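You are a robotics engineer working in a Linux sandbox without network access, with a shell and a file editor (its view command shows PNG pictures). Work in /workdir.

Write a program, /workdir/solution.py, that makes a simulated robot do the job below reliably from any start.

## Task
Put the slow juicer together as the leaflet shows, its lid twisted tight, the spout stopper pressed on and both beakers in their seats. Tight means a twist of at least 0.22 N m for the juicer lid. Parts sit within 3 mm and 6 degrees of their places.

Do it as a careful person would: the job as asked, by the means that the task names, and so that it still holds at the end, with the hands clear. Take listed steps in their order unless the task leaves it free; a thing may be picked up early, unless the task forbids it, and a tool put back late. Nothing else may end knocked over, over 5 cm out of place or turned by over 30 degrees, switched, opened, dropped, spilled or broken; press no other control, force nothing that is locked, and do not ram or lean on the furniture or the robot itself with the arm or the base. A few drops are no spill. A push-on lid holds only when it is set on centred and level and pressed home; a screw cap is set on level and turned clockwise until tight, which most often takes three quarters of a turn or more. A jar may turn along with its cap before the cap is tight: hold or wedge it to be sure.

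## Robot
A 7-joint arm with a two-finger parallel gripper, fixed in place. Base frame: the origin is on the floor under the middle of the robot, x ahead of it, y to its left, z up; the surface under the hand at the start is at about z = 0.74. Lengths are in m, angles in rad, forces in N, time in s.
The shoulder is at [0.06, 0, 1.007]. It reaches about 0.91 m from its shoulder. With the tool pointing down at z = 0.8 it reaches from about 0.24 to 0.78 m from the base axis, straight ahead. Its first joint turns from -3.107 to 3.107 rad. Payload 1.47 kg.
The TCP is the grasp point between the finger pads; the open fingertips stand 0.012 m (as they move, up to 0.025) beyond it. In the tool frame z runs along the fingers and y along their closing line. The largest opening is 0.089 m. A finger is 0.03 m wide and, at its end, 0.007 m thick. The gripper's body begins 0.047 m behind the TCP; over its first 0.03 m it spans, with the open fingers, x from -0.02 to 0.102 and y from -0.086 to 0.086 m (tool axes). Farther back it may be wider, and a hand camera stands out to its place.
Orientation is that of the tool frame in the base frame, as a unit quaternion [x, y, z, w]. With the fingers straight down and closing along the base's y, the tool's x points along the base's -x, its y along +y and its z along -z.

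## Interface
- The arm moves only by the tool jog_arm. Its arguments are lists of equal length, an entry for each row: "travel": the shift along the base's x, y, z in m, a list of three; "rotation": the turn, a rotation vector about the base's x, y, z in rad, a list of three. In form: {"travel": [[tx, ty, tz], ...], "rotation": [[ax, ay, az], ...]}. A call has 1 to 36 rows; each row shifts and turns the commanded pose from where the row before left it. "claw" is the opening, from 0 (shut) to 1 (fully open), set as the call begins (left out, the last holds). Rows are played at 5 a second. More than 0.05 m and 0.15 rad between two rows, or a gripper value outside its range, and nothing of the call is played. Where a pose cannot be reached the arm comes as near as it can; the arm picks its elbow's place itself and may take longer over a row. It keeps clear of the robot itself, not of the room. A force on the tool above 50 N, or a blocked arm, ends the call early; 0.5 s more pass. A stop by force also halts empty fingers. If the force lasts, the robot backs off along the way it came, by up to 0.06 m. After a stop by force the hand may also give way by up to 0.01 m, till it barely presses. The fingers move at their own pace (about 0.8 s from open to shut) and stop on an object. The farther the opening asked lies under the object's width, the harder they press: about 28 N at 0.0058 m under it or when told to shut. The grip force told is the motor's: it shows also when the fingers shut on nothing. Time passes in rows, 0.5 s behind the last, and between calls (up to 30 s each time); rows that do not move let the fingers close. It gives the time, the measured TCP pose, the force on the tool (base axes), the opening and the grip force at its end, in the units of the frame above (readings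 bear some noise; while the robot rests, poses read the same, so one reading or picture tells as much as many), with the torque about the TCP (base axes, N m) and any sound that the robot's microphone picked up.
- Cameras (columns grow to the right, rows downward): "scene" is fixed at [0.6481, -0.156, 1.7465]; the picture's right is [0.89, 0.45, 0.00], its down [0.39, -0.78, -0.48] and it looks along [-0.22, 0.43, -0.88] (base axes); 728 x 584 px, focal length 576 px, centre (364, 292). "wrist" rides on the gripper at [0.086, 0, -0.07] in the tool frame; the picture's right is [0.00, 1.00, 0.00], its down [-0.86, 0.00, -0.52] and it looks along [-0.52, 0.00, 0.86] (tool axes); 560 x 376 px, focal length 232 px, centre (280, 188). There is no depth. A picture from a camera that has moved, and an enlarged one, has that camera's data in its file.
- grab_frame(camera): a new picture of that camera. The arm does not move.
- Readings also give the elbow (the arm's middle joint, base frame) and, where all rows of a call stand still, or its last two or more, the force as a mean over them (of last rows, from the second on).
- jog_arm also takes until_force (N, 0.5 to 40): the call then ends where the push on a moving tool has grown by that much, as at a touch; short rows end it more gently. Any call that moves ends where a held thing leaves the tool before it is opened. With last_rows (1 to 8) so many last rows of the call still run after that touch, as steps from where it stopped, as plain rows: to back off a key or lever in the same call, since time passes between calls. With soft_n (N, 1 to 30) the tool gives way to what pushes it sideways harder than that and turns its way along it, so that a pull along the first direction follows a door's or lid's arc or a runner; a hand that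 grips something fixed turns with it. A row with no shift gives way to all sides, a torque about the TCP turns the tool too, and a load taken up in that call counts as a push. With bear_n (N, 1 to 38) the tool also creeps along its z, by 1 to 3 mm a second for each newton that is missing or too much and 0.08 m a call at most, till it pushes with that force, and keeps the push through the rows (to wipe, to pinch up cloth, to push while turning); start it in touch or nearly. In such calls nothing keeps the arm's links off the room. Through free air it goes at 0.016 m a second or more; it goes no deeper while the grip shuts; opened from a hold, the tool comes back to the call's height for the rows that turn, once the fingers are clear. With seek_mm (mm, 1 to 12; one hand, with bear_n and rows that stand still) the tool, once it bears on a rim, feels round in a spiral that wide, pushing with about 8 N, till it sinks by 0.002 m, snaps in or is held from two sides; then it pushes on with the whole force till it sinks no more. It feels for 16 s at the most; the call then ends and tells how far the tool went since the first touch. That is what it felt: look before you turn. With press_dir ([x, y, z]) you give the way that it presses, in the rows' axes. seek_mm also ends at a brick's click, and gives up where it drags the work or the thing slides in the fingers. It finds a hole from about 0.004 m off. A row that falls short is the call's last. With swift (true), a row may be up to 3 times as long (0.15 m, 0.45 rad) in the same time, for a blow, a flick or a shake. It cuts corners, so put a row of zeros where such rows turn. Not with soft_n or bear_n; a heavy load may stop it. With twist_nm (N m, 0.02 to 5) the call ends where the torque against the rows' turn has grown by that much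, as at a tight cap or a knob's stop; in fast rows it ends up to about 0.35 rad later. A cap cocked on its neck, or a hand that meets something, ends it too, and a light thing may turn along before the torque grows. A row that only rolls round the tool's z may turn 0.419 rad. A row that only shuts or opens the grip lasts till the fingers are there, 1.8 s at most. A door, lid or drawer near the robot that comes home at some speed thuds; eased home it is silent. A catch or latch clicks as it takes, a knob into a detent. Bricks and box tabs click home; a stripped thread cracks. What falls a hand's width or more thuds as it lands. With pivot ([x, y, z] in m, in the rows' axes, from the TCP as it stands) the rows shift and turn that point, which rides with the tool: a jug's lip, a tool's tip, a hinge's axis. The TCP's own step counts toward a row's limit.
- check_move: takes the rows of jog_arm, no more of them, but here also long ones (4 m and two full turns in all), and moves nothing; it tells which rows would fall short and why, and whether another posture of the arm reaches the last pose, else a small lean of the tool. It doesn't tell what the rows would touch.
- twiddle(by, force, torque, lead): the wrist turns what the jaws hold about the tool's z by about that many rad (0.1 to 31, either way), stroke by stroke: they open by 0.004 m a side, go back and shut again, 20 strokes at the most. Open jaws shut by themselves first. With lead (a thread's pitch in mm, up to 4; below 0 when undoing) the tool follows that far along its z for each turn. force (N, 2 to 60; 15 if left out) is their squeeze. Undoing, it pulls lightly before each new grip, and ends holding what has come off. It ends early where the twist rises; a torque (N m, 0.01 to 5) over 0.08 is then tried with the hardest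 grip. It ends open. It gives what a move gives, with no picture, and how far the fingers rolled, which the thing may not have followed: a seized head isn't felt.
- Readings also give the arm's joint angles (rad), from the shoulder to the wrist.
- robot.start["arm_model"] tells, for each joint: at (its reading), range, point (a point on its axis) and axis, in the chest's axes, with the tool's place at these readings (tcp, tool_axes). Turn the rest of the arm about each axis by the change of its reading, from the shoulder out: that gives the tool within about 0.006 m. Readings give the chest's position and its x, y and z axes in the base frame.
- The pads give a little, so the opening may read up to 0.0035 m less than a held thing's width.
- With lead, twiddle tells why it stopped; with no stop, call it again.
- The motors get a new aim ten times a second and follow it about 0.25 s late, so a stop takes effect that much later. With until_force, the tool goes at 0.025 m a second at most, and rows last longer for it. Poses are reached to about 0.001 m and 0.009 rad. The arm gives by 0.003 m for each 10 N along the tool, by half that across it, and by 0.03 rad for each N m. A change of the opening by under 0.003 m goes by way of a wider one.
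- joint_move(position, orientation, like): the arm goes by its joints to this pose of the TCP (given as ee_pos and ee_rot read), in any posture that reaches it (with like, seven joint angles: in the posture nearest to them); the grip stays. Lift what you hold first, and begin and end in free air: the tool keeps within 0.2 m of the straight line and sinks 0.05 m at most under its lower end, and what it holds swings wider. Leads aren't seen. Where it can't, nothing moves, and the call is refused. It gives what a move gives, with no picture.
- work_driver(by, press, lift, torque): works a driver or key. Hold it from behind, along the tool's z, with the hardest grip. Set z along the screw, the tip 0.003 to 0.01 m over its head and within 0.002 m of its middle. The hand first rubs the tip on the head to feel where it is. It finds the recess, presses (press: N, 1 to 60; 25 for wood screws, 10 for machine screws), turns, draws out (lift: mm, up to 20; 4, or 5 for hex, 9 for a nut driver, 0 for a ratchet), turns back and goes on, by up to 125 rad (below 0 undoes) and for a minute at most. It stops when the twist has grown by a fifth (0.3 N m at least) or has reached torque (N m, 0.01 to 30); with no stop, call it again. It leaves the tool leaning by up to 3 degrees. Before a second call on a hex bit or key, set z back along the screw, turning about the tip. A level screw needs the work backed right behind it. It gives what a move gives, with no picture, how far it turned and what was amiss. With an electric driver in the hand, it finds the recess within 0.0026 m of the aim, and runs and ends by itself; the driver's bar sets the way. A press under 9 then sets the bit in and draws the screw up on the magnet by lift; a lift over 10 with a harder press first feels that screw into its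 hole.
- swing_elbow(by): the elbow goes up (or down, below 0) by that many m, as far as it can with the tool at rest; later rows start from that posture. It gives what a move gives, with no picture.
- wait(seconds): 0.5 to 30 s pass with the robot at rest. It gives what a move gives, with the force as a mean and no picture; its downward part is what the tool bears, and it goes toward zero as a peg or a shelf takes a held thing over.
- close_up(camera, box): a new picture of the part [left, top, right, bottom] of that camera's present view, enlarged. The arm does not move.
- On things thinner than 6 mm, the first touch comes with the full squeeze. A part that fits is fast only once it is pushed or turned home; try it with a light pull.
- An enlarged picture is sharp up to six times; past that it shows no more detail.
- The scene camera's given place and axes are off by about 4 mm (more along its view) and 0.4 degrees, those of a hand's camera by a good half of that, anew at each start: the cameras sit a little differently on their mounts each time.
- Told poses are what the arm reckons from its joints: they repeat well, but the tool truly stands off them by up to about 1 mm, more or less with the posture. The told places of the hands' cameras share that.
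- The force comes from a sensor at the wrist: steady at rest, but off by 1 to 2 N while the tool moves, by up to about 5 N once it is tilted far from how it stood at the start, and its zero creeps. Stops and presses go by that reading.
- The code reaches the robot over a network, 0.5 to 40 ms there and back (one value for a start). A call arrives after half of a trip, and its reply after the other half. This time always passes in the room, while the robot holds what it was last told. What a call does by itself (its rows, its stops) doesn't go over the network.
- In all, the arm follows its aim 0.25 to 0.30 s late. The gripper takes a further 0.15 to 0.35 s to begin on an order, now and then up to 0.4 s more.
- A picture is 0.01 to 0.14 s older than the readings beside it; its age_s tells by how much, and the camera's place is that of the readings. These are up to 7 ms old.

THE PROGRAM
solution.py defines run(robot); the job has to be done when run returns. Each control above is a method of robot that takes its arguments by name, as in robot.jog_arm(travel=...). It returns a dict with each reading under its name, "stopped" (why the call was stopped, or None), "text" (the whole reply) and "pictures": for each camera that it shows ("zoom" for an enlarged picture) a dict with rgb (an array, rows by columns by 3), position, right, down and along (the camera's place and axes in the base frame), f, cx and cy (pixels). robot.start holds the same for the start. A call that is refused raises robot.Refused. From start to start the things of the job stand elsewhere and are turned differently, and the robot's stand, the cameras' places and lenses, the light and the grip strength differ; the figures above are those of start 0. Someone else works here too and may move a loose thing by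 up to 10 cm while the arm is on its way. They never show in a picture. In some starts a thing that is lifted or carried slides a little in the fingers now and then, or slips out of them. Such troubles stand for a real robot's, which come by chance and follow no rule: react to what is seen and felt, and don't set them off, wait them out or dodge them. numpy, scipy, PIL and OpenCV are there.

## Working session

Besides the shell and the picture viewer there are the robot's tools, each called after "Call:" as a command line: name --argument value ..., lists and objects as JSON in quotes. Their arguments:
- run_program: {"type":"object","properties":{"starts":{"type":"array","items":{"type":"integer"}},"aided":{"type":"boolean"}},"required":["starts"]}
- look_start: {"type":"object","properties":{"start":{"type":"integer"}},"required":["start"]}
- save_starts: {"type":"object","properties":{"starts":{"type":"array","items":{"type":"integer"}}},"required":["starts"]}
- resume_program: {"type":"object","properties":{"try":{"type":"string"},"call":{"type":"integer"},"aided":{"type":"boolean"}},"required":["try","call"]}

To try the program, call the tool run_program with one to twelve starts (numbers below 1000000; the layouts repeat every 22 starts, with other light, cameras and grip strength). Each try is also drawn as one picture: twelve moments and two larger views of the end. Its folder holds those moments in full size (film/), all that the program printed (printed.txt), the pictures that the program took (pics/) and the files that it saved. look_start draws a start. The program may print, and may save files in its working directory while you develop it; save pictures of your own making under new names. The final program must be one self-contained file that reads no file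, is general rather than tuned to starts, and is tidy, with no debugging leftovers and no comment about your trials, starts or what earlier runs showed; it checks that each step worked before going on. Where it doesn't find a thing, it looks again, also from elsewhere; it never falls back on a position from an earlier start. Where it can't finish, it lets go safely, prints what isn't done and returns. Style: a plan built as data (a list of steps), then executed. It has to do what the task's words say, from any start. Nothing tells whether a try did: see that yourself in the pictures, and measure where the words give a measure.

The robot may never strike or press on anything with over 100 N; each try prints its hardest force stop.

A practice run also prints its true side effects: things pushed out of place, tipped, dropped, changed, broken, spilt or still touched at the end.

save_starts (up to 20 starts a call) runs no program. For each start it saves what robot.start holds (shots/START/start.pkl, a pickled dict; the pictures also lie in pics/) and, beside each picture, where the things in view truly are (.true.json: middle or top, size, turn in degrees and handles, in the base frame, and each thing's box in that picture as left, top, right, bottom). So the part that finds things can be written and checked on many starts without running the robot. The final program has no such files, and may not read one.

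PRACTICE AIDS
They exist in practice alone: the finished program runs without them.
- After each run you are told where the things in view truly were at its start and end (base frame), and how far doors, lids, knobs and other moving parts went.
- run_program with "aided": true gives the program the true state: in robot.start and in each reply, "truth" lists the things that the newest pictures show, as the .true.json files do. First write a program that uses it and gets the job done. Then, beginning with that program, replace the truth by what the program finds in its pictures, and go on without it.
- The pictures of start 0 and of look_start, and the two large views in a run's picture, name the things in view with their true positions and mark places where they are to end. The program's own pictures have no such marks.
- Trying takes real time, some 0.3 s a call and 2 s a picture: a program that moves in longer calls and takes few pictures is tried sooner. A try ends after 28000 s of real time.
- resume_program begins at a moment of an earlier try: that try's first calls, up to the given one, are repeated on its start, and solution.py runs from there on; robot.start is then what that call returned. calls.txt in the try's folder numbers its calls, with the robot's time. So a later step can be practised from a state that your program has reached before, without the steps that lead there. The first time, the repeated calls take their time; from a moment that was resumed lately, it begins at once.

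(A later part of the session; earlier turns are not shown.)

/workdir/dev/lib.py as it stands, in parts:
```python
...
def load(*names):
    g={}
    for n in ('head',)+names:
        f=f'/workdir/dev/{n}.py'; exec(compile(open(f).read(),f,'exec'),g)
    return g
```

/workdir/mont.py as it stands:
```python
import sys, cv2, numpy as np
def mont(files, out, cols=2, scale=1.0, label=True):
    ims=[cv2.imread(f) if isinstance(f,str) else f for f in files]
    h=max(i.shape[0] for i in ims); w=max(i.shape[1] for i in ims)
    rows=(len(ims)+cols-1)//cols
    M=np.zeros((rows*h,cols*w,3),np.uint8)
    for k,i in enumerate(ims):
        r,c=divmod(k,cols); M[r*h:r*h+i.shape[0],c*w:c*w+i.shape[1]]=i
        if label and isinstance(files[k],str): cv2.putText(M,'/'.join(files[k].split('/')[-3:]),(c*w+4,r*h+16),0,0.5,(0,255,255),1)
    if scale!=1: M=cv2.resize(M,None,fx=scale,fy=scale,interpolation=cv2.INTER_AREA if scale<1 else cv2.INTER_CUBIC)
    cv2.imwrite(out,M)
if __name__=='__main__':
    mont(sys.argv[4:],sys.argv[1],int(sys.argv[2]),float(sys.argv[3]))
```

```bash
cd /workdir/dev; cat head.py geom.py vision.py
```

```text
from collections import namedtuple
from functools import lru_cache

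import cv2
import numpy as np
from scipy.spatial.transform import Rotation

# ---------------------------------------------------------------- geometry

MM = 1e-3
UP = np.array([0.0, 0.0, 1.0])


def unit(v):
    return v / np.maximum(np.linalg.norm(v, axis=-1, keepdims=True), 1e-12)


def turn(rotvec):
    return Rotation.from_rotvec(rotvec).as_matrix()


def rotvec(R):
    return Rotation.from_matrix(R).as_rotvec()


def wrap(angle):
    return (angle + np.pi) % (2 * np.pi) - np.pi


def pose(position=(0, 0, 0), R=np.eye(3)):
    T = np.eye(4)
    T[:3, :3], T[:3, 3] = R, position
    return T


def upright(position, yaw=0.0):
    return pose(position, turn([0, 0, yaw]))


def inverse(T):
    return pose(-T[:3, :3].T @ T[:3, 3], T[:3, :3].T)


def apply(T, points):
    return np.asarray(points) @ T[:3, :3].T + T[:3, 3]


def shifted(T, offset):
    return pose(T[:3, 3] + offset, T[:3, :3])


def nudged(T, change, frame):
    """T after a shift and a turn (six numbers) given in the axes of frame, about its origin."""
    return frame @ pose(change[:3], turn(change[3:])) @ inverse(frame) @ T


def yaw_of(T):
    return float(np.arctan2(T[1, 0], T[0, 0]))


def lean_of(T):
    return float(np.arccos(np.clip(T[2, 2], -1, 1)))


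class Outline:
    """A polygon (given in mm) with a table of signed distances."""

    def __init__(self, corners):
        p = np.array(corners, float) * MM
        self.points = p = p if cv2.contourArea(np.float32(corners), oriented=True) > 0 else p[::-1]
        along = np.roll(p, -1, 0) - p
        self.normals = unit(np.c_[along[:, 1], -along[:, 0]])
        self.sharp = np.sum(self.normals * np.roll(self.normals, 1, 0), 1) < np.cos(np.radians(50))
        self.cell = max(0.2 * MM, np.ptp(p, axis=0).max() / 600)
        self.low, self.high = p.min(0) - 10 * MM, p.max(0) + 10 * MM
        self.table = None

    def distance(self, q):
        if self.table is None:
            width, height = ((self.high - self.low) / self.cell).astype(int) + 2
            inside = np.zeros((height, width), np.uint8)
            cv2.fillPoly(inside, [np.round((self.points - self.low) / self.cell * 16).astype(np.int32)], 1, shift=4)
            spread = [cv2.distanceTransform(m, cv2.DIST_L2, cv2.DIST_MASK_PRECISE) for m in (1 - inside, inside)]
            self.table = (spread[0] - spread[1] + inside) * self.cell
        near = np.clip(q, self.low, self.high)
        index = np.round((near - self.low) / self.cell).astype(int)
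        return self.table[index[..., 1], index[..., 0]] + np.linalg.norm(q - near, axis=-1)


class Turned:
    """A solid of revolution about an upright axis; its section is given as (radius, height) in mm."""

    def __init__(self, section, x=0.0, clear=False, drawn=True):
        self.outline = Outline(section)
        self.centre = np.array([x * MM, 0.0, 0.0])
        self.clear, self.drawn = clear, drawn
        self.solid = Outline([(r if r > 0 else -9, z) for r, z in section])

    def distance(self, points):
        p = points - self.centre
        return self.solid.distance(np.stack([np.hypot(p[..., 0], p[..., 1]), p[..., 2]], -1))

    def surface(self, step):
        out = []
        corners = self.outline.points
        for a, b in zip(corners, np.roll(corners, -1, 0)):
            for r, z in np.linspace(a, b, int(np.linalg.norm(b - a) / step) + 1, endpoint=False):
                t = np.linspace(0, 2 * np.pi, int(2 * np.pi * r / step) + 1, endpoint=False)
                out.append(np.c_[r * np.cos(t), r * np.sin(t), np.full(len(t), z)])
        return np.concatenate(out) + self.centre

    def edges(self, eye, step):
        """Points and tangents of the creases and outlines that an eye at this place can expect."""
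        eye = eye - self.centre
        corners, normals = self.outline.points, self.outline.normals
        points, tangents = [], []
        for i, (r, z) in enumerate(corners):
            if r > 0:
                t = np.linspace(0, 2 * np.pi, max(24, int(2 * np.pi * r / step)), endpoint=False)
                out = np.c_[np.cos(t), np.sin(t), np.zeros(len(t))]
                p = r * out + z * UP
                a, b = (np.sum((n[0] * out + n[1] * UP) * (eye - p), 1) for n in (normals[i - 1], normals[i]))
                keep = (a * b < 0) | (self.outline.sharp[i] & (self.clear | (a > 0)))
                points.append(p[keep])
                tangents.append(np.cross(UP, out[keep]))
            (r2, z2), (nr, nz) = corners[(i + 1) % len(corners)], normals[i]
            if nr > 0.05:
                cos = (nr * r + nz * (z - eye[2])) / (nr * np.hypot(eye[0], eye[1]) + 1e-9)
                count = int(np.hypot(r2 - r, z2 - z) / step)
                for side in (-1, 1) if abs(cos) < 1 and count else ():
                    t = np.arctan2(eye[1], eye[0]) + side * np.arccos(cos)
                    a, b = (np.array([q * np.cos(t), q * np.sin(t), h]) for q, h in ((r, z), (r2, z2)))
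                    points.append(a + np.outer((np.arange(count) + 0.5) / count, b - a))
                    tangents.append(np.tile(unit(b - a), (count, 1)))
        return np.concatenate(points) + self.centre, np.concatenate(tangents)


class Prism:
    """An upright prism over a polygon, between two heights (all in mm)."""

    def __init__(self, corners, bottom, top, clear=False, drawn=True):
        self.outline = Outline(corners)
        self.bottom, self.top = bottom * MM, top * MM
        self.clear, self.drawn = clear, drawn

    def distance(self, points):
        a = self.outline.distance(points[..., :2])
        b = np.maximum(self.bottom - points[..., 2], points[..., 2] - self.top)
        return np.minimum(np.maximum(a, b), 0) + np.hypot(np.maximum(a, 0), np.maximum(b, 0))

    def surface(self, step):
        corners = self.outline.points
        rim = np.concatenate([np.linspace(a, b, int(np.linalg.norm(b - a) / step) + 1, endpoint=False)
                              for a, b in zip(corners, np.roll(corners, -1, 0))])
        grid = np.stack(np.meshgrid(*(np.arange(a, b, step) + step / 2 for a, b in
                                      zip(corners.min(0), corners.max(0)))), -1).reshape(-1, 2)
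        grid = grid[self.outline.distance(grid) < 0]
        layers = [(rim, z) for z in np.linspace(self.bottom, self.top, int((self.top - self.bottom) / step) + 2)]
        return np.concatenate([np.c_[xy, np.full(len(xy), z)] for xy, z in
                               layers + [(grid, self.bottom), (grid, self.top)]])

    def edges(self, eye, step):
        corners, normals = self.outline.points, self.outline.normals
        facing = np.sum(normals * (eye[:2] - corners), 1) > 0
        lines = []
        for i, (a, b) in enumerate(zip(corners, np.roll(corners, -1, 0))):
            for z, seen in ((self.top, eye[2] > self.top), (self.bottom, eye[2] < self.bottom)):
                if seen or facing[i] or self.clear:
                    lines.append((np.r_[a, z], np.r_[b, z]))
            if facing[i] != facing[i - 1] or (self.outline.sharp[i] and (facing[i] or self.clear)):
                lines.append((np.r_[a, self.bottom], np.r_[a, self.top]))
        points, tangents = [np.zeros((0, 3))], [np.zeros((0, 3))]
        for a, b in lines:
            count = max(1, int(np.linalg.norm(b - a) / step))
            points.append(a + np.outer((np.arange(count) + 0.5) / count, b - a))
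            tangents.append(np.tile(unit(b - a), (count, 1)))
        return np.concatenate(points), np.concatenate(tangents)


class Laid:
    """A solid moved to another pose."""

    def __init__(self, solid, T):
        self.solid, self.T, self.back = solid, T, inverse(T)
        self.clear, self.drawn = solid.clear, solid.drawn

    def distance(self, points):
        return self.solid.distance(apply(self.back, points))

    def surface(self, step):
        return apply(self.T, self.solid.surface(step))

    def edges(self, eye, step):
        points, tangents = self.solid.edges(apply(self.back, eye), step)
        return apply(self.T, points), tangents @ self.T[:3, :3].T


def slab(corners, half_width, **look):
    """A prism that lies along x, over a polygon in (y, z)."""
    return Laid(Prism(corners, -half_width, half_width, **look), pose(R=np.eye(3)[:, [1, 2, 0]]))


def block(x0, x1, y0, y1, bottom, top, **look):
    return Prism([(x0, y0), (x1, y0), (x1, y1), (x0, y1)], bottom, top, **look)


class Shape:
    """A rigid thing made of solids."""

    def __init__(self, *solids):
        self.solids = solids
        self._surfaces = {}
        points = self.surface(8 * MM)
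        self.middle = (points.min(0) + points.max(0)) / 2
        self.radius = float(np.linalg.norm(points - self.middle, axis=1).max())
        self.height = float(points[:, 2].max())

    def surface(self, step):
        if step not in self._surfaces:
            self._surfaces[step] = np.concatenate([s.surface(step) for s in self.solids])
        return self._surfaces[step]

    def distance(self, points):
        return np.min([s.distance(points) for s in self.solids], 0)

    def edges(self, eye, step):
        points, tangents = (np.concatenate(a) for a in zip(*(s.edges(eye, step) for s in self.solids if s.drawn)))
        return points, tangents

    def hides(self, points, eye, margin):
        """Which points are hidden from the eye by the opaque solids, grown by margin."""
        opaque = [s for s in self.solids if not s.clear]
        hidden = np.zeros(len(points), bool)
        ways, lengths = unit(eye - points), np.linalg.norm(eye - points, axis=1)
        gone = np.full(len(points), 0.5 * MM)
        end = np.minimum(lengths - 5 * MM, np.linalg.norm(points - self.middle, axis=1) + self.radius)
        busy = np.arange(len(points) if opaque else 0)
        while len(busy):
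            at = points[busy] + ways[busy] * gone[busy, None]
            room = np.min([s.distance(at) for s in opaque], 0) - margin
            hidden[busy] = room < 0
            gone[busy] += np.maximum(0.7 * room, 1.0 * MM)
            busy = busy[(room >= 0) & (gone[busy] < end[busy])]
        return hidden

# ---------------------------------------------------------------- pictures

CAMERA_MOUNT = pose([0.0856, 0.0, -0.0693], turn([0, -0.5436, 0]) @ turn([0, 0, np.pi / 2]))


class View:
    """A picture with the pose of its camera; blinds are (shape, pose) of things that may hide others."""

    def __init__(self, picture, correction=np.eye(4), blinds=()):
        axes = Rotation.from_matrix(np.c_[picture["right"], picture["down"], picture["along"]]).as_matrix()
        self.told = pose(picture["position"], axes)
        self.camera = self.told @ correction
        self.tool = self.told @ inverse(CAMERA_MOUNT)
        self.f = picture["f"]
        self.centre = np.array([picture["cx"], picture["cy"]]) - 0.5
        self.rgb = np.asarray(picture["rgb"], np.float32)
        self.size = np.array(self.rgb.shape[1::-1])
        self.blinds = list(blinds)
        r, g, b = np.moveaxis(np.sqrt(self.rgb + 4), -1, 0)
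        self.tones = cv2.GaussianBlur(np.dstack([(r + g + b) / 3, 2 * (r - g), 2 * (b - g)]), (0, 0), 0.8)
        self._slopes = {}

    @property
    def eye(self):
        return self.camera[:3, 3]

    def project(self, points, camera=None):
        camera = self.camera if camera is None else camera
        p = (points - camera[:3, 3]) @ camera[:3, :3]
        return self.centre + self.f * p[..., :2] / np.maximum(p[..., 2:], 1e-3)

    def contains(self, pixels, border=0):
        return np.all((pixels >= border) & (pixels <= self.size - 1 - border), -1)

    def scale(self, point):
        """Pixels per metre at this point."""
        return self.f / max((point - self.eye) @ self.camera[:3, 2], 0.02)

    def slopes(self, blur):
        """How the tones change along the columns and along the rows."""
        blur = round(blur * 2) / 2
        if blur not in self._slopes:
            smooth = cv2.GaussianBlur(self.tones, (0, 0), blur)
            self._slopes[blur] = [cv2.Sobel(smooth, -1, *d, scale=np.hypot(blur, 1.5) * 2.5 / 8)
                                  for d in ((1, 0), (0, 1))]
        return self._slopes[blur]

    def trace(self, shape, T, step=None):
        """The edge points of a shape that this view should show (in the shape's frame), with their normals."""
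        eye = apply(inverse(T), self.eye)
        step = step or max(5 / self.scale(apply(T, shape.middle)), shape.radius / 60)
        points, tangents = shape.edges(eye, step)
        keep = self.contains(self.project(apply(T, points)), 4)
        keep[keep] = ~shape.hides(points[keep], eye, -0.3 * MM)
        for other, place in self.blinds:
            into = inverse(place)
            keep[keep] = ~other.hides(apply(into @ T, points[keep]), apply(into, self.eye), 0.8 * MM)
        points, tangents = points[keep], tangents[keep]
        ahead = unit(self.project(apply(T, points + 0.2 * MM * tangents)) - self.project(apply(T, points)))
        return points, np.c_[-ahead[:, 1], ahead[:, 0]]

    def match(self, pixels, normals, reach):
        """The edge next to each pixel along its normal: where it is and how sure that is."""
        if not len(pixels):
            return pixels, np.zeros(0)
        across = np.arange(-int(reach) - 3, int(reach) + 3.1, 0.5)
        tangents = np.c_[normals[:, 1], -normals[:, 0]]
        middle = pixels[:, None] + across[:, None] * normals[:, None]
        profile = np.mean([sample(self.tones, middle + k * tangents[:, None]) for k in (-4, -2, 0, 2, 4)], 0)
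        rise = np.linalg.norm(profile[:, 4:] - profile[:, :-4], axis=2)
        across = across[3:-3]
        left, mid, right = rise[:, :-2], rise[:, 1:-1], rise[:, 2:]
        sure = mid ** 2 / (mid ** 2 + FAINT ** 2)
        merit = np.where((mid >= left) & (mid > right), sure * mid ** 0.3 * np.exp(-(across / reach) ** 2), 0)
        rows, best = np.arange(len(pixels)), merit.argmax(1)
        left, mid, right = left[rows, best], mid[rows, best], right[rows, best]
        offset = across[best] + np.clip(0.25 * (right - left) / np.maximum(2 * mid - left - right, 1e-6), -0.5, 0.5)
        return pixels + offset[:, None] * normals, np.where(merit[rows, best] > 0, sure[rows, best], 0)


FAINT = 0.2


def sample(image, pixels):
    pixels = np.asarray(pixels, np.float32)
    return cv2.remap(image, pixels[..., 0], pixels[..., 1], cv2.INTER_LINEAR, borderMode=cv2.BORDER_REPLICATE)


def edge_scores(view, shape, T, candidates, blur):
    """How well the shape's edges lie on the picture's at each candidate pose near T."""
    points, normals = view.trace(shape, T)
    if len(points) < 10:
        return np.zeros(len(candidates))
    some = slice(None, None, len(points) // 350 + 1)
    points, normals = points[some], normals[some].astype(np.float32)
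    du, dv = view.slopes(max(0.5, blur * view.scale(apply(T, shape.middle))))
    scores = []
    for chunk in np.array_split(candidates, len(candidates) // 1000 + 1):
        pixels = view.project(points @ chunk[:, :3, :3].transpose(0, 2, 1) + chunk[:, None, :3, 3])
        a, b = sample(du, pixels), sample(dv, pixels)
        across = np.linalg.norm(a * normals[:, :1] + b * normals[:, 1:], axis=2)
        along = np.linalg.norm(a * normals[:, 1:] - b * normals[:, :1], axis=2)
        scores.append(np.mean((across - along) / (across + along + 3 * FAINT) * view.contains(pixels), 1))
    return np.concatenate(scores)


def search(view, shape, T, frame, spans, step):
    """The best pose on a grid round T; spans are shifts and turns in the axes of frame."""
    lever = max(np.linalg.norm(apply(T, shape.middle) - frame[:3, 3]), 0.7 * shape.radius)
    steps = np.r_[[step] * 3, [step / lever] * 3]
    axes = [np.arange(-(n := int(round(span / s))), n + 1) * s for span, s in zip(spans, steps)]
    grid = np.stack(np.meshgrid(*axes), -1).reshape(-1, 6)
    moves = np.tile(np.eye(4), (len(grid), 1, 1))
    moves[:, :3, :3], moves[:, :3, 3] = turn(grid[:, 3:]), grid[:, :3]
    candidates = frame @ moves @ inverse(frame) @ T
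    return candidates[edge_scores(view, shape, T, candidates, 0.5 * step).argmax()]


def edge_terms(view, shape, T, reach):
    """Matches the shape's edges; gives their misfit (m) as a function of the poses, and their weights."""
    points, normals = view.trace(shape, T)
    scale = view.scale(apply(T, shape.middle))
    found, sure = view.match(view.project(apply(T, points)), normals, max(reach * scale, 1.5))

    def misfit(place, camera=None):
        return np.sum((view.project(apply(place, points), camera) - found) * normals, 1) / scale

    return misfit, sure, max(reach, 1.5 / scale)


def solve(misfits, weights, reach, sigmas, start):
    """Robust least squares: the numbers that fit best, each held near zero by its sigma."""
    x = start.copy()
    free = np.flatnonzero(sigmas)
    for _ in range(3):
        r = misfits(x)
        J = np.stack([(misfits(x + 1e-5 * np.eye(len(x))[i]) - r) / 1e-5 for i in free], 1)
        w = weights / (1 + (r / (0.3 * reach)) ** 2) ** 2 / (1.0 * MM) ** 2
        prior = 1 / sigmas[free] ** 2
        x[free] -= np.linalg.solve(J.T @ (J * w[:, None]) + np.diag(prior), J.T @ (w * r) + prior * x[free])
    return x


def refine(views, shape, T, frame, sigmas, reaches=(2 * MM, 1.2 * MM, 0.7 * MM)):
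    """The pose near T whose edges fit the views best, and the share of its edges that were found."""
    x, sigmas = np.zeros(6), np.array(sigmas, float)
    for reach in reaches:
        terms = [edge_terms(view, shape, nudged(T, x, frame), reach) for view in views]
        weights = np.concatenate([t[1] for t in terms])
        if len(weights) < 12:
            return T, 0.0
        reach = max(t[2] for t in terms)

        def misfits(change):
            return np.concatenate([t[0](nudged(T, change, frame)) for t in terms])

        x = solve(misfits, weights, reach, sigmas, x)
    return nudged(T, x, frame), float(np.mean(weights * (np.abs(misfits(x)) < 0.5 * reach)))


def calibrate(sightings, places, correction):
    """Fits the camera's true place on its mount to sightings (view, shape, key, pose) of things on the table.

    Gives the correction of the camera's told pose, the poses of the things, and the median misfit.
    """
    keys = list(places)
    sigmas = np.r_[[4 * MM] * 3, [0.004] * 3, [20 * MM, 20 * MM, 0.5 * MM, 0, 0, 0.1] * len(keys)]
    x = np.r_[correction[:3, 3], rotvec(correction[:3, :3]), np.zeros(6 * len(keys))]

    def unpack(numbers):
        return (pose(numbers[:3], turn(numbers[3:6])),
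                {k: nudged(places[k], numbers[6 + 6 * i:12 + 6 * i], places[k]) for i, k in enumerate(keys)})

    terms = [edge_terms(view, shape, T, 1.0 * MM) for view, shape, _, T in sightings]
    for reach in (30 * MM, 1.5 * MM, 1.0 * MM, 0.7 * MM):
        def misfits(numbers):
            fix, at = unpack(numbers)
            return np.concatenate([t[0](at[key], view.told @ fix) for t, (view, _, key, _) in zip(terms, sightings)])

        x = solve(misfits, np.concatenate([t[1] for t in terms]), reach, sigmas, x)
        correction, fitted = unpack(x)
        for view, *_ in sightings:
            view.camera = view.told @ correction
        terms = [edge_terms(view, shape, fitted[key], min(reach, 1.5 * MM)) for view, shape, key, _ in sightings]
    return correction, fitted, float(np.median(np.abs(misfits(x))))
```

```bash
cd /workdir/dev; cat parts.py arm.py lib.py off.py; cat ../tmp/t.py
```

```text
# ---------------------------------------------------------------- the things (sizes in mm)

TABLE = 0.74


def arc(radius, start, end, count, centre=(0, 0)):
    return [(centre[0] + radius * np.cos(t), centre[1] + radius * np.sin(t))
            for t in np.radians(np.linspace(start, end, count + 1))]


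def mirrored(corners):
    return [(x, -y) for x, y in corners[::-1]]


def tube(inner, outer, bottom, top, **look):
    return Turned([(inner, bottom), (outer, bottom), (outer, top), (inner, top)], **look)


def beaker(**look):
    return Shape(Turned([(0, 0), (31.7, 0), (36, 80), (33, 80), (29, 4), (0, 4)], **look))


PLATE = arc(41.5, 0, 90, 3, (110.5, 22.5)) + arc(31.5, 90, 180, 4, (-120.5, 32.5))
COLLAR = arc(61.2, 13.7, 159.9, 8) + arc(53.7, 159.9, 13.7, 8)
BASE = Shape(Prism(PLATE + mirrored(PLATE), 0, 11.6), tube(0, 60.7, 11.6, 115.6), tube(0, 5.4, 115.6, 151),
             Prism(COLLAR, 115.6, 123.8), Prism(mirrored(COLLAR), 115.6, 123.8),
             tube(33.8, 36.8, 11.6, 12.8, x=106.4), tube(33.8, 36.8, 11.6, 12.8, x=-106.4))
PULP_BEAKER = beaker()
JUICE_BEAKER = beaker(clear=True)
SIEVE = Shape(Turned([(0, 0), (20, 0), (28, 19), (38, 19), (38, 21.2), (29.4, 21.2), (29.4, 31), (26.3, 31),
                      (26.3, 21), (18.3, 1.5), (0, 1.5)]))
BOWL = Shape(Turned([(0, 0), (52.6, 0), (53, 55), (49.7, 55), (49.2, 5.3), (0, 5.3)], clear=True),
             tube(6.8, 9.7, 5.3, 19), block(-83.8, -51.7, -16.6, 16.6, 0, 19.7),
             block(-89.8, -83.8, 13.6, 16.8, 0, 21.5), block(-89.8, -83.8, -16.8, -13.6, 0, 21.5),
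             block(-93.7, -89.8, 9.3, 16.8, 0, 21.5), block(-93.7, -89.8, -16.8, -9.3, 0, 21.5),
             block(50, 97.8, -11.3, 11.3, 0, 15.8, clear=True), tube(0, 5.4, 15.8, 26, x=85.9))
STOPPER = Shape(Turned([(0, 0), (10.4, 0), (10.4, 19), (9.2, 20), (0, 20)]))
GATE = Shape(block(-13, 13, -2, 2, 0, 36))
STAND = Shape(block(-20, 20, 3, 20, 0, 13), block(-20, 20, -20, -3, 0, 13), block(-20, 20, -3, 3, 0, 4, drawn=False))
RING = Shape(tube(10.5, 16, 0, 12))
CAGE = Shape(tube(43, 47, 55, 66), tube(37.8, 47, 0, 6))
BASKET = Shape(Turned([(17, 0), (29.6, 0), (38.7, 63), (40.7, 63), (40.7, 82), (37.4, 82), (37.4, 63), (36, 63),
                       (26.6, 4), (17, 4)]))
AUGER = Shape(Turned([(0, 50), (22.2, 50), (22.2, 58), (8.6, 66.5), (8.6, 82.7), (7.3, 84), (0, 84)]),
              Turned([(0, 0), (20, 0), (25, 8), (29, 49), (0, 49)], drawn=False))
LID = Shape(Turned([(54, 0), (57, 0), (57, 8.5), (53.5, 8.5), (53.5, 62.3), (19.5, 62.3), (19.5, 100), (16, 100),
                    (16, 59.3), (50.5, 59.3), (50.5, 8.5), (54, 8.4)], clear=True))
HOPPER = Shape(Turned([(20.3, 0), (24.2, 0), (24.2, 15), (45, 40), (42, 40), (21.5, 17.4), (15.7, 17.4),
                       (15.7, 14.5), (20.3, 14.5)]))
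PUSHER = Shape(Turned([(0, 0), (13, 0), (14.4, 1.5), (14.4, 45.4), (19, 45.4), (19, 48), (10.9, 48), (10.9, 84),
                       (9, 86), (0, 86)]))
LEAFLET = Shape(slab([(-96.5, 0), (96.5, 0), (57, 265)], 210))

# ---------------------------------------------------------------- hand and arm

SHOULDER = np.array([0.06, 0.0, 1.007])
UPPER_ARM, FOREARM = 0.2977, 0.3512
FULL_GAP = 0.089
PAD_HALF_WIDTH = 15.5 * MM
DOWN = np.diag([1.0, -1.0, -1.0])

PALM = (Laid(Prism([(-21, -47), (21, -47), (38, -153), (-38, -153)], -52, 52), pose(R=turn([np.pi / 2, 0, 0]))),
        tube(0, 40, -250, -153), block(76, 108, -13, 13, -96, -62), block(36, 80, -5, 5, -124, -85),
        block(-56, -33, -20, 20, -117, -77))


class Trouble(Exception):
    """A step did not go as planned and has to be taken up again."""


def fingertip(gap):
    """How far the fingertips stand beyond the TCP at this opening."""
    return (np.sqrt(55 ** 2 - (gap / MM / 2 - 8.9) ** 2) - 30) * MM


@lru_cache(None)
def hand_at(gap_mm):
    h, t = gap_mm / 2, fingertip(gap_mm * MM) / MM
    swing = np.arcsin(35.5 / 55) - np.arcsin((h - 8.9) / 55)
    y, z = 35 + 52 * np.cos(swing) - 22 * np.sin(swing), -90 + 52 * np.sin(swing) + 22 * np.cos(swing)
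    outlines = [([(h, t), (h + 7, t), (h + 7, t - 38), (h, t - 38)], 15.5),
                ([(h + 7, t - 7), (h + 14, t - 7), (h + 16, t - 38), (h + 7, t - 38)], 13),
                ([(h + 3, t - 38), (h + 18, t - 38), (y, z + 3), (y, z - 5), (35, -90), (14, -75)], 14)]
    return Shape(*PALM, *(slab([(side * a, b) for a, b in corners], half)
                          for corners, half in outlines for side in (1, -1)))


def hand(gap):
    return hand_at(int(np.clip(round(gap / MM), 0, 89)))


def bearing(point):
    return float(np.arctan2(point[1] - SHOULDER[1], point[0] - SHOULDER[0]))


def span(point):
    return float(np.hypot(point[0] - SHOULDER[0], point[1] - SHOULDER[1]))


Posture = namedtuple("Posture", "elbow wrist stretch bend roll")


def posture(T):
    """How the arm stands, elbow up, with its tool at T."""
    z = T[:3, 2]
    flange = T[:3, 3] - 0.247 * z - SHOULDER
    forearm = flange
    for _ in range(5):
        out = unit(forearm - (forearm @ z) * z)
        wrist = flange - 0.076 * out
        stretch = np.linalg.norm(wrist)
        d = np.clip(stretch, 0.1, UPPER_ARM + FOREARM - 1e-4)
        level = unit(wrist * [1, 1, 0])
        slope = np.arcsin(wrist[2] / stretch) - np.arccos((FOREARM ** 2 + d ** 2 - UPPER_ARM ** 2) / (2 * FOREARM * d))
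        forearm = np.cos(slope - 0.2225) * level + np.sin(slope - 0.2225) * UP
    elbow = wrist - FOREARM * (np.cos(slope) * level + np.sin(slope) * UP)
    return Posture(elbow + SHOULDER, wrist + SHOULDER, stretch, np.arccos(forearm @ z),
                   np.arctan2(out @ T[:3, 1] * -1, out @ T[:3, 0]))


def reachable(T, slack=0.0):
    arm = posture(T)
    return (0.22 - slack < arm.stretch < 0.638 + slack and 0.45 - 10 * slack < arm.bend < 2.6
            and abs(arm.roll) < 2.85 + 10 * slack)


def polar(T):
    """A tool pose as bearing, distance and height, with its lean and roll as seen along that bearing."""
    angle = bearing(T[:3, 3])
    R = turn([0, 0, -angle]) @ T[:3, :3] @ DOWN
    lean = unit(np.cross(UP, R[:, 2])) * np.arccos(np.clip(R[2, 2], -1, 1))
    return np.array([angle, span(T[:3, 3]), T[2, 3], lean[0], lean[1], yaw_of(turn(-lean) @ R)])


def from_polar(angle, distance, height, lean_x=0.0, lean_y=0.0, roll=0.0):
    position = [SHOULDER[0] + distance * np.cos(angle), SHOULDER[1] + distance * np.sin(angle), height]
    return pose(position, turn([0, 0, angle]) @ turn([lean_x, lean_y, 0]) @ turn([0, 0, roll]) @ DOWN)


def sweep(corners, step=0.04, twist=0.125):
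    """Tool poses along a way through polar corners, starting and ending gently."""
    corners = np.array(corners)
    legs = np.diff(corners, axis=0)
    shift = np.linalg.norm(np.c_[legs[:, 0] * np.maximum(corners[1:, 1], corners[:-1, 1]), legs[:, 1:3]], axis=1)
    spin = np.hypot(legs[:, 0] + legs[:, 5], np.linalg.norm(legs[:, 3:5], axis=1))
    poses = []
    for start, leg, rows in zip(corners, legs, np.maximum(shift / step, spin / twist)):
        if rows > 0.003:
            pace = np.r_[0.5, np.ones(int(np.ceil(rows - 1))), 0.5]
            poses += [from_polar(*(start + share * leg)) for share in np.cumsum(pace) / pace.sum()]
    return poses


class Arm:
    """Moves the tool along given poses and takes the hand camera's pictures."""

    def __init__(self, robot):
        self.robot = robot
        self.reading = robot.start
        self.correction = np.eye(4)
        self.offsets = []
        self.wide = robot.start["pictures"]["wrist"]
        self.align(View(self.wide))

    def told(self):
        return pose(self.reading["ee_pos"], Rotation.from_quat(self.reading["ee_rot"]).as_matrix())

    def align(self, view):
        """Keeps the readings of the tool's pose in step with the finer ones that come with pictures."""
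        told = self.told()
        self.offsets.append(np.r_[view.tool[:3, 3] - told[:3, 3], rotvec(view.tool[:3, :3] @ told[:3, :3].T)])

    @property
    def tool(self):
        offset, told = np.mean(self.offsets, 0), self.told()
        return pose(told[:3, 3] + offset[:3], turn(offset[3:]) @ told[:3, :3])

    @property
    def gap(self):
        return self.reading["finger_gap"]

    @property
    def force(self):
        return np.array(self.reading["wrist_force"])

    def follow(self, poses, **how):
        """Plays the poses as rows; gives the reason if the robot stopped early."""
        poses = [self.tool] + list(poses)
        for first in range(0, len(poses) - 1, 36):
            pairs = list(zip(poses[first:first + 36], poses[first + 1:first + 37]))
            self.reading = self.robot.jog_arm(
                travel=[(b - a)[:3, 3].tolist() for a, b in pairs],
                rotation=[rotvec(b[:3, :3] @ a[:3, :3].T).tolist() for a, b in pairs], **how)
            if self.reading["stopped"]:
                return self.reading["stopped"]
        return None

    def line(self, goal, step=0.02, **how):
        start = self.tool
        shift, spin = (goal - start)[:3, 3], rotvec(goal[:3, :3] @ start[:3, :3].T)
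        rows = int(max(np.linalg.norm(shift) / step, np.linalg.norm(spin) / 0.08)) + 1
        return self.follow([pose(start[:3, 3] + k * shift, turn(k * spin) @ start[:3, :3])
                            for k in np.arange(1, rows + 1) / rows], **how)

    def settle(self, goal):
        """Takes out what is left of the error at a goal."""
        for _ in range(2):
            miss = inverse(goal) @ self.tool
            if np.linalg.norm(miss[:3, 3]) < 0.35 * MM and np.linalg.norm(rotvec(miss[:3, :3])) < 0.004:
                break
            self.line(goal)

    def claw(self, gap):
        self.follow([self.tool], claw=float(np.clip(gap / FULL_GAP, 0, 1)))

    def look(self, points=None):
        """A picture of the hand's camera, enlarged round these points if there are any."""
        if points is None:
            picture = self.robot.grab_frame(camera="wrist")["pictures"]["wrist"]
        else:
            wide = View(self.wide)
            pixels = wide.project(points, self.tool @ CAMERA_MOUNT @ self.correction)
            low, high = (np.clip(p, 0, wide.size) for p in (pixels.min(0), pixels.max(0)))
            size = wide.size * np.clip(np.max((high - low + 10) / wide.size), 0.2, 1)
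            corner = np.clip((low + high - size) / 2, 0, wide.size - size)
            box = [int(round(c)) for c in (*corner, *(corner + size))]
            picture = self.robot.close_up(camera="wrist", box=box)["pictures"]["zoom"]
        view = View(picture, self.correction)
        self.align(view)
        view.blinds.append((hand(self.gap), view.tool))
        return view

import os,sys,pickle,json,glob
def load(*names):
    g={}
    for n in ('head',)+names:
        f=f'/workdir/dev/{n}.py'; exec(compile(open(f).read(),f,'exec'),g)
    return g
import sys; sys.path[:0]=['/workdir','/workdir/dev']
from lib import *
from mont import mont
globals().update(load(*os.environ.get('MODS','geom vision').split()))
np.set_printoptions(precision=2,suppress=True,linewidth=200)
def bright(rgb):
    im=np.asarray(rgb,np.float32); return np.ascontiguousarray(np.clip(255*(im/np.percentile(im,99.5))**0.7,0,255).astype(np.uint8)[...,::-1])
def overlay(v,items,s=1.5,txt=None):
    im=cv2.resize(bright(v.rgb),None,fx=s,fy=s,interpolation=cv2.INTER_CUBIC)
    for k,(shape,T) in enumerate(items):
        p,n=v.trace(shape,T)
        for u in (v.project(apply(T,p))+0.5)*s-0.5:
            cv2.circle(im,(int(u[0]*16),int(u[1]*16)),14,[(255,0,255),(0,255,255),(0,0,255),(255,255,0)][k%4],-1,cv2.LINE_AA,4)
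    if txt: cv2.putText(im,txt,(4,18),0,0.55,(0,255,255),2)
    return im
def ring(r0,r1,z0,z1,**k): return Turned([(r0,z0),(r1,z0),(r1,z1),(r0,z1)],**k)
def hough(views,T,rmax,zmax,cx=0,cy=0,cell=0.25):
    r=np.arange(1,rmax,cell)*MM; z=np.arange(-3,zmax,cell)*MM; t=np.linspace(0,2*np.pi,120,endpoint=False)
    o=np.c_[np.cos(t),np.sin(t),0*t]; H=np.zeros((len(z),len(r)))
    for v in views:
        du,dv=v.slopes(0.5)
        for i,zz in enumerate(z):
            P=r[:,None,None]*o+[cx*MM,cy*MM,zz]; u=v.project(apply(T,P)); a=unit(v.project(apply(T,P+1e-4*np.cross(UP,o)))-u)
            A,B=sample(du,u),sample(dv,u)
            ac=np.linalg.norm(-A*a[...,1:]+B*a[...,:1],axis=2); al=np.linalg.norm(A*a[...,:1]+B*a[...,1:],axis=2)
            H[i]+=np.mean(np.maximum(ac-2*al,0)/(ac+0.8)*v.contains(u),1)
    return r,z,H/len(views)
def ortho(v,T,z,x0,x1,y0,y1,k,grid=10):
    a,b=np.meshgrid(np.arange(x0,x1,1/k),np.arange(y1,y0,-1/k))
    im=bright(sample(v.rgb,v.project(apply(T,np.stack([a,b,0*a+z],-1)*MM))))
    for g in range(-300,300,grid):
        if x0<=g<x1: im[::4,int((g-x0)*k)]=(0,255,255 if g%50==0 else 0)
        if y0<g<=y1: im[int((y1-g)*k),::4]=(0,255,255 if g%50==0 else 0)
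    return im
import os; os.environ['MODS']='geom vision parts arm'
exec(open('/workdir/dev/off.py').read())
L=pickle.load(open('runs/004_start1/views.pkl','rb'))
for l in L[::8]:
    T=View(l['pic']).tool; p=posture(T); print(l['q'],np.round([p.stretch,p.bend,p.roll],3),np.abs(from_polar(*polar(T))-T).max())
L=pickle.load(open('runs/005_start5/views.pkl','rb'))
for l in L[8:20:3]:
    T=View(l['pic']).tool; p=posture(T); print(l['q'],np.round([p.stretch,p.bend,p.roll],3),np.abs(from_polar(*polar(T))-T).max())
C=pose(np.array([-1.77,1.77,-4.25])*MM,turn(np.array([-.23,1.52,1.94])*1e-3)); ims=[]
for l in L[24:30:2]:
    v=View(l['pic'],C); h=hand(l['gap']); im=bright(v.rgb)
    u,w=np.meshgrid(np.arange(0,560,3.),np.arange(0,376,3.)); d=np.stack([(u-v.centre[0])/v.f,(w-v.centre[1])/v.f,1+0*u],-1).reshape(-1,3)
    P=apply(inverse(v.tool)@v.camera,d*0.2); m=h.hides(P,apply(inverse(v.tool),v.eye),0.8*MM)
    im[w.ravel()[m].astype(int),u.ravel()[m].astype(int)]=(255,0,255); ims.append(im[170:])
mont(ims,'tmp/a.png',3)
```

View /workdir/start0/pics/000_scene.png

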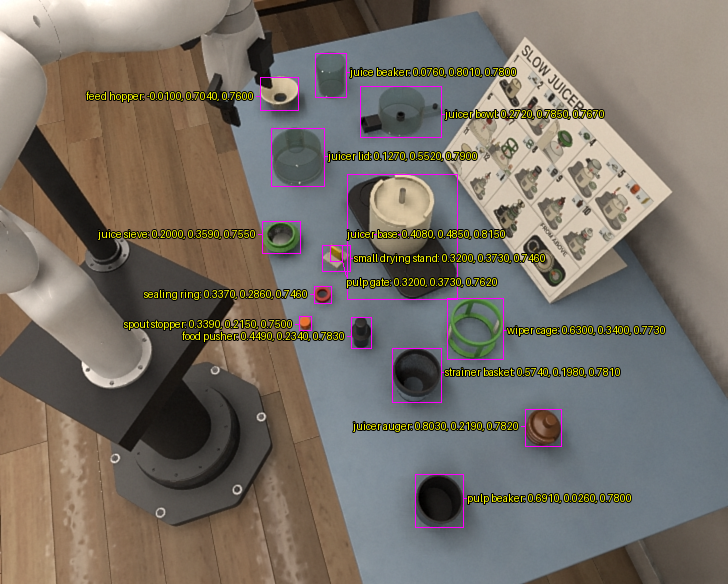

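```bash
cd /workdir; python -c "
import cv2
im=cv2.imread('tmp/leaf.png'); print(im.shape); cv2.imwrite('tmp/leaf_s.png',cv2.resize(im,None,fx=0.6,fy=0.6,interpolation=cv2.INTER_AREA))"; cat tmp/col.py; cat mont.py; ls shots/0 shots/0/pics; head -c 900 shots/0/pics/*scene.true.json
```

```text
(1500, 2000, 3)
import os; os.environ['MODS']='geom vision parts'
exec(open('/workdir/dev/off.py').read())
S={'juicer base':BASE,'juice beaker':JUICE_BEAKER,'pulp beaker':PULP_BEAKER,'juice sieve':SIEVE,'juicer bowl':BOWL,'pulp gate':GATE,'sealing ring':RING,'wiper cage':CAGE,'strainer basket':BASKET,'juicer auger':AUGER,'feed hopper':HOPPER,'food pusher':PUSHER,'spout stopper':STOPPER,'juicer lid':LID,'small drying stand':STAND}
def feats(rgb):
    l=np.log(cv2.GaussianBlur(rgb,(0,0),0.8)+6); return np.dstack([l.mean(2),l[...,0]-l[...,1],l[...,2]-l[...,1]])
A={}
for s in range(20):
    d=pickle.load(open(f'shots/{s}/start.pkl','rb'))
    for cam in ('scene','wrist'):
        v=View(d['pictures'][cam]); F=feats(v.rgb); f=F.reshape(-1,3); m=(f[:,2]-f[:,1]>0.13)&(f[:,2]>0.03)
        t=np.median(f[m],0); A.setdefault('table',[]).append(t); A.setdefault('tabsd',[]).append(np.percentile(f[m]-t,[5,95],axis=0).ravel())
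        for th in json.load(open(f'shots/{s}/pics/000_{cam}.true.json'))['things']:
            if th['name'] not in S: continue
            sh=S[th['name']]; T=upright(th['centre'][:2]+[th['foot_top_z'][0]],np.radians(th['yaw']))
            if th['name']=='juicer base': P=np.array([[0,20,115],[20,20,115],[-20,-20,115]])*MM
            else: P=sh.surface(4*MM)
            u=v.project(apply(T,P))
            if not v.contains(u).all() or (cam=='wrist' and u[:,1].max()>215): continue
            A.setdefault(th['name'],[]).append(np.median(sample(F,u[None])[0],0)-t)
for k,a in A.items():
    a=np.array(a); print(f'{k:20s}',len(a),np.median(a,0),np.percentile(a,10,axis=0),np.percentile(a,90,axis=0))
ims=[]
for s in (2,4,5):
    d=pickle.load(open(f'shots/{s}/start.pkl','rb')); v=View(d['pictures']['scene'])
    th=[t for t in json.load(open(f'shots/{s}/pics/000_wrist.true.json'))['things'] if 'leaflet' in t['name']][0]
    T=upright(th['centre'][:2]+[0.74],np.radians(th['yaw']))
    im=overlay(v,[(Shape(block(-210,210,-96.5,96.5,0,265,clear=True)),T)],0.85); ims.append(im)
mont(ims,'tmp/a.png',3)
import sys, cv2, numpy as np
def mont(files, out, cols=2, scale=1.0, label=True):
    ims=[cv2.imread(f) if isinstance(f,str) else f for f in files]
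    h=max(i.shape[0] for i in ims); w=max(i.shape[1] for i in ims)
    rows=(len(ims)+cols-1)//cols
    M=np.zeros((rows*h,cols*w,3),np.uint8)
    for k,i in enumerate(ims):
        r,c=divmod(k,cols); M[r*h:r*h+i.shape[0],c*w:c*w+i.shape[1]]=i
        if label and isinstance(files[k],str): cv2.putText(M,'/'.join(files[k].split('/')[-3:]),(c*w+4,r*h+16),0,0.5,(0,255,255),1)
    if scale!=1: M=cv2.resize(M,None,fx=scale,fy=scale,interpolation=cv2.INTER_AREA if scale<1 else cv2.INTER_CUBIC)
    cv2.imwrite(out,M)
if __name__=='__main__':
    mont(sys.argv[4:],sys.argv[1],int(sys.argv[2]),float(sys.argv[3]))
shots/0:
pics
start.pkl

shots/0/pics:
000_scene.json
000_scene.png
000_scene.true.json
000_wrist.json
000_wrist.png
000_wrist.true.json
{"time_s": 0.0, "things": [{"name": "juicer base", "centre": [0.408, 0.485, 0.815], "size": [0.304, 0.128, 0.151], "yaw": 143.0, "tilt": 0, "foot_top_z": [0.74, 0.891], "box": [347, 174, 457, 299]}, {"name": "juice beaker", "centre": [0.076, 0.801, 0.78], "size": [0.072, 0.072, 0.08], "yaw": -113.0, "tilt": 0, "foot_top_z": [0.74, 0.82], "box": [315, 53, 346, 97]}, {"name": "pulp beaker", "centre": [0.691, 0.026, 0.78], "size": [0.072, 0.072, 0.08], "yaw": -23.0, "tilt": 0, "foot_top_z": [0.74, 0.82], "box": [415, 474, 463, 527]}, {"name": "juice sieve", "centre": [0.2, 0.359, 0.755], "size": [0.076, 0.076, 0.031], "yaw": 164.0, "tilt": 0, "foot_top_z": [0.74, 0.771], "box": [262, 221, 300, 253]}, {"name": "juicer bowl", "centre": [0.272, 0.785, 0.767], "size": [0.192, 0.106, 0.055], "yaw": 44.0, "tilt": 0, "foot_top_z": [0.74, 0.795], "box": [360, 86, 441, 137]}, {"name": "pulp gate", "
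```

View /workdir/tmp/leaf_s.png

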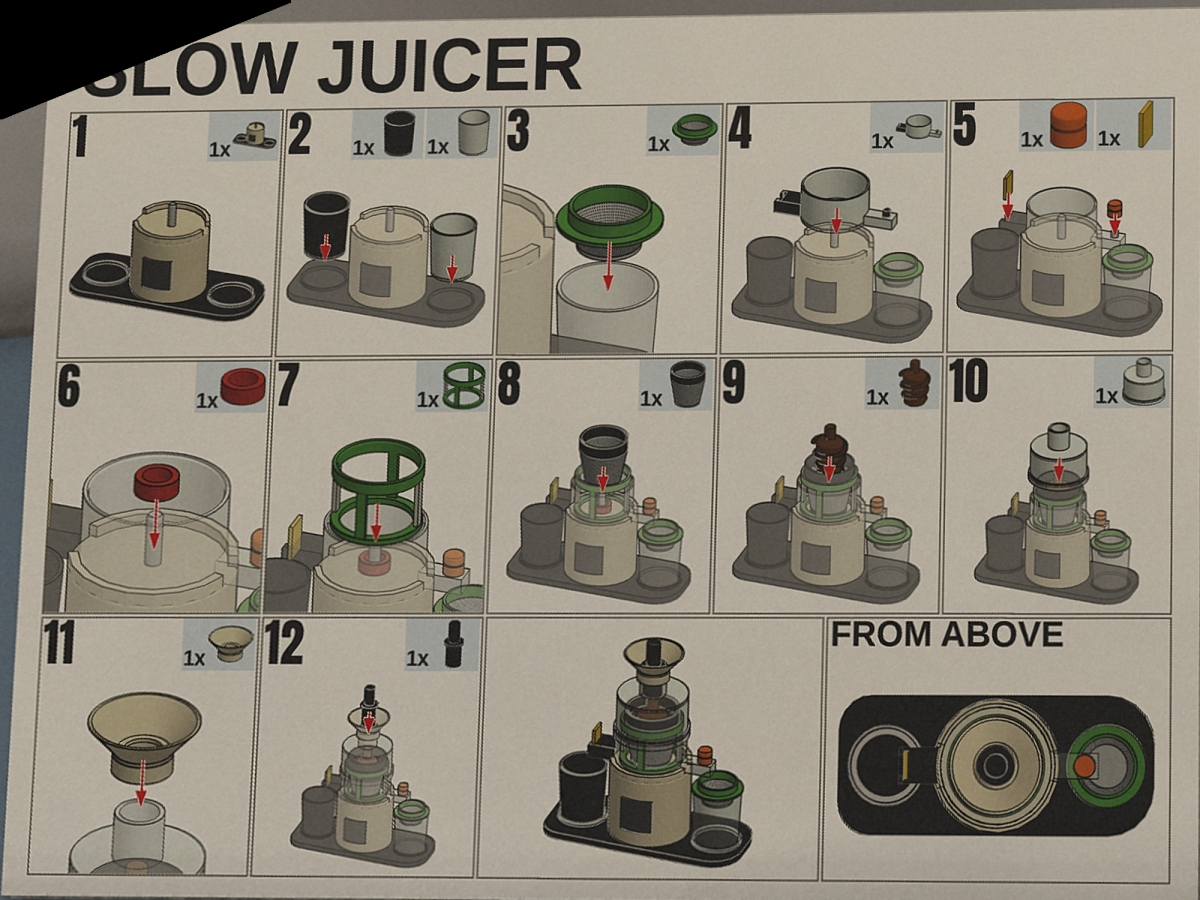

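```bash
cd /workdir; sed -i 's/block(76, 108, -13, 13, -96, -62), block(36, 80, -5, 5, -124, -85),/block(76, 108, -13, 13, -96, -62, clear=True),\n        block(36, 80, -5, 5, -124, -85, clear=True),/' dev/arm.py; python tmp/t.py | tail -3
```

```text
[1.592, 0.267, -0.244, 1.972, 0.44, 0.778, 1.911] [0.46 0.75 1.97] 6.106226635438361e-16
[0.791, -0.962, -0.553, 2.964, -0.773, 0.916, -2.201] [ 0.18  0.72 -2.66] 3.3306690738754696e-16
[-0.422, -0.628, 0.473, 2.775, 0.698, 0.948, 1.531] [0.24 0.81 1.78] 1.4988010832439613e-15
```

View /workdir/tmp/a.png

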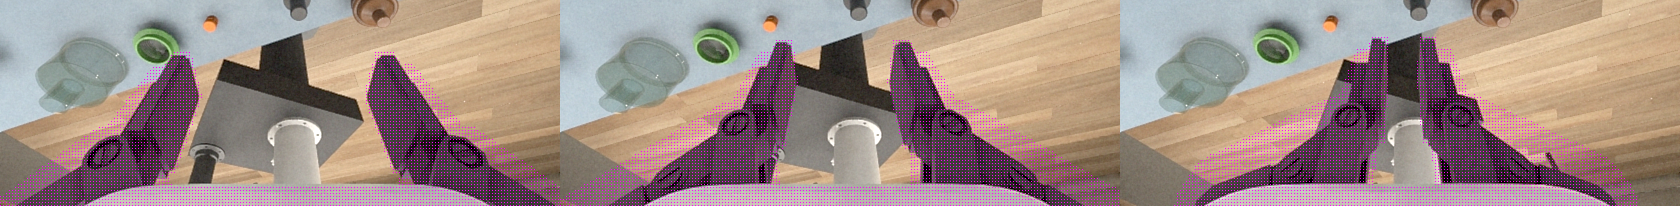

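```bash
cd /workdir; python - <<'E'
import pickle,json
d=pickle.load(open('shots/0/start.pkl','rb'))
print(d.keys()); print([ (j['range']) for j in d['arm_model']['joints']] if 'joints' in d['arm_model'] else d['arm_model'])
print(d['text'][:1500])
E
cat dev/x0.py; cat runs/006_start11/calls.txt | head -20; cat tmp/cal.py
```

```text
dict_keys(['stopped', 'text', 't', 'ee_pos', 'ee_rot', 'wrist_force', 'moment', 'finger_gap', 'finger_force', 'joint angles', 'elbow', 'chest position', 'chest axes', 'pictures', 'arm_model'])
{'at': [1.33919, -0.21049, 0.011, 1.98095, 0.00192, 1.37078, -1.79176], 'range': [[-3.05433, 3.05433], [-2.02458, 2.05949], [-3.05433, 3.05433], [-0.05236, 3.15905], [-3.05433, 3.05433], [-1.65806, 3.10669], [-3.05433, 3.05433]], 'point': [[0.06, 0.0, 0.0], [0.06, 0.0, 0.0], [0.0459, -0.0596, 0.2865], [0.0572, -0.0095, 0.2975], [0.1341, 0.3331, 0.3055], [0.1341, 0.3331, 0.3055], [0.1508, 0.4072, 0.2085]], 'axis': [[0.0, 0.0, 1.0], [-0.9733, 0.2296, 0.0], [-0.048, -0.2033, 0.9779], [-0.9757, 0.2191, -0.0023], [0.2151, 0.9562, -0.1984], [-0.9756, 0.2194, -0.0004], [0.0004, 0.0001, -1.0]], 'slides': [False, False, False, False, False, False, False], 'tcp': [0.1508, 0.4073, 0.0587], 'tool_axes': [[-1.0, 0.0003, -0.0004], [0.0003, 1.0, 0.0001], [0.0004, 0.0001, -1.0]]}
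t: 0.0
ee_pos: [0.1508, 0.4071, 1.0656]
ee_rot: [0.0, 1.0, 0.0, 0.0]
wrist_force: [0.0, 0.0, 0.0]
moment: [0.0, 0.0, 0.0]
finger_gap: 0.0887
finger_force: 0.2
joint angles: [1.339, -0.211, 0.01, 1.981, 0.002, 1.37, -1.792]
elbow: [0.057, -0.0091, 1.305]
chest position: [0.0001, -0.0, 1.0071]
chest axes: [[1.0, 0.0, 0.0], [0.0, 1.0, 0.0], [0.0, 0.0, 1.0]]
import numpy as np, pickle, time
from scipy.spatial.transform import Rotation as Rot
np.set_printoptions(precision=4,suppress=True,linewidth=200)
def rz(a): return Rot.from_rotvec([0,0,a]).as_matrix()
def ry(a): return Rot.from_rotvec([0,a,0]).as_matrix()
DOWN=np.diag([1.,-1,-1])
def tool(az,tilt=0): return rz(az)@ry(-tilt)@DOWN
class X:
    def __init__(s,robot): s.r=robot; s.last=robot.start; s.log=[]
    @property
    def p(s): return np.array(s.last['ee_pos'])
    @property
    def R(s): return Rot.from_quat(s.last['ee_rot']).as_matrix()
    def show(s,tag=''):
        l=s.last; print(tag,l['t'],l['ee_pos'],l['ee_rot'],l['wrist_force'],l['moment'],l['finger_gap'],l['finger_force'],l['joint angles'],l['stopped'],list(l.get('pictures',{})))
    def go(s,p,R=None,step=0.04,rstep=0.12,**k):
        R=s.R if R is None else R
        d=np.array(p)-s.p; w=Rot.from_matrix(R@s.R.T).as_rotvec()
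        n=int(max(np.linalg.norm(d)/step,np.linalg.norm(w)/rstep))+1
        for i in range(0,n,36):
            m=min(36,n-i)
            s.last=s.r.jog_arm(travel=[(d/n).tolist()]*m,rotation=[(w/n).tolist()]*m,**k)
        return s.last
    def jm(s,p,R,like=None):
        a=np.arctan2(p[1],p[0]-0.06); az=np.arctan2(R[1,0],R[0,0])
        like=like or [a,0,0,1.7,0,1.4,(a-az+np.pi)%(2*np.pi)-np.pi]
        s.last=s.r.joint_move(position=list(map(float,p)),orientation=Rot.from_matrix(R).as_quat().tolist(),like=list(map(float,like)))
        return s.last
    def zoom(s,P,rad,tag,cam=None):
        c=cam or s.r.grab_frame(camera='wrist')['pictures']['wrist']
        v=np.array(P)-c['position']; z=v@c['along']; u=c['cx']+c['f']*(v@c['right'])/z; w=c['cy']+c['f']*(v@c['down'])/z
        h=max(c['f']*rad/z,32); ww=h*560/376
        box=[max(0,u-ww),max(0,w-h),min(560,u+ww),min(376,w+h)]
        r=s.r.close_up(camera='wrist',box=[int(b) for b in box])
        s.log.append(dict(tag=tag,pic=r['pictures']['zoom'],full=c,ee_pos=s.last['ee_pos'],ee_rot=s.last['ee_rot'],q=s.last['joint angles']))
        return r
1 6.3 s joint_move
2 7.3 s jog_arm
3 7.3 s grab_frame
4 7.3 s close_up
5 8.2 s jog_arm
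6 13.2 s joint_move
7 14.1 s jog_arm
8 14.1 s grab_frame
9 14.1 s close_up
10 15.0 s jog_arm
11 17.9 s joint_move
12 18.8 s jog_arm
13 18.8 s grab_frame
14 18.8 s close_up
15 19.7 s jog_arm
16 23.7 s joint_move
17 24.6 s jog_arm
18 24.6 s grab_frame
19 24.6 s close_up
20 25.5 s jog_arm
exec(open('/workdir/dev/off.py').read())
L=pickle.load(open('runs/004_start1/views.pkl','rb'))
V=[View(l['pic']) for l in L]
def disc(r,z): return Shape(Turned([(0,z-0.01),(r-0.5,z-0.01),(r,z),(0,z)],clear=False))
items={
 'pb':(disc(36,80),[0.518,0.111],range(10,14)),
 'ring':(Shape(ring(10.5,16,0,12)),[0.678,0.315],range(26,30)),
 'hop':(disc(45,40),[0.063,0.597],range(42,46)),
 'bas':(disc(41,82),[0.6,0.203],range(34,38)),
}
x=np.zeros(6+3*len(items)); x[1]=0.002
sig=np.r_[[.003]*3,[.004]*3,[.01,.01,.0005]*len(items)]
C=lambda x: pose(x[:3],turn(x[3:6]))
def P(x,j,xy): return upright(np.r_[xy,0.74]+x[6+3*j:9+3*j])
for reach in (3,2,1.2,0.7,0.5):
    terms=[]
    for j,(k,(s,xy,idx)) in enumerate(items.items()):
        for i in idx:
            V[i].camera=V[i].told@C(x); terms.append((j,xy,i,edge_terms(V[i],s,P(x,j,xy),reach*MM)))
    f=lambda x: np.concatenate([t[0](P(x,j,xy),V[i].told@C(x)) for j,xy,i,t in terms])
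    x=solve(f,np.concatenate([t[3][1] for t in terms]),reach*MM,sig,x)
    print(x*1e3, np.median(np.abs(f(x)))*1e3)
for j,xy,i,t in terms:
    s=list(items.values())[j][0]; T=P(x,j,xy); V[i].camera=V[i].told@C(x)
    T2,q=refine([V[i]],s,T,T,[.01,.01,.01,0,0,0],[.7*MM]*2); T3,q=refine([V[i]],s,T,T,[.01,.01,0,0,0,0],[.7*MM]*2);print(i,(T2-T)[:3,3]*1e3,(T3-T)[:2,3]*1e3,round(q,2))
pickle.dump(C(x),open('tmp/corr4.pkl','wb'))
```

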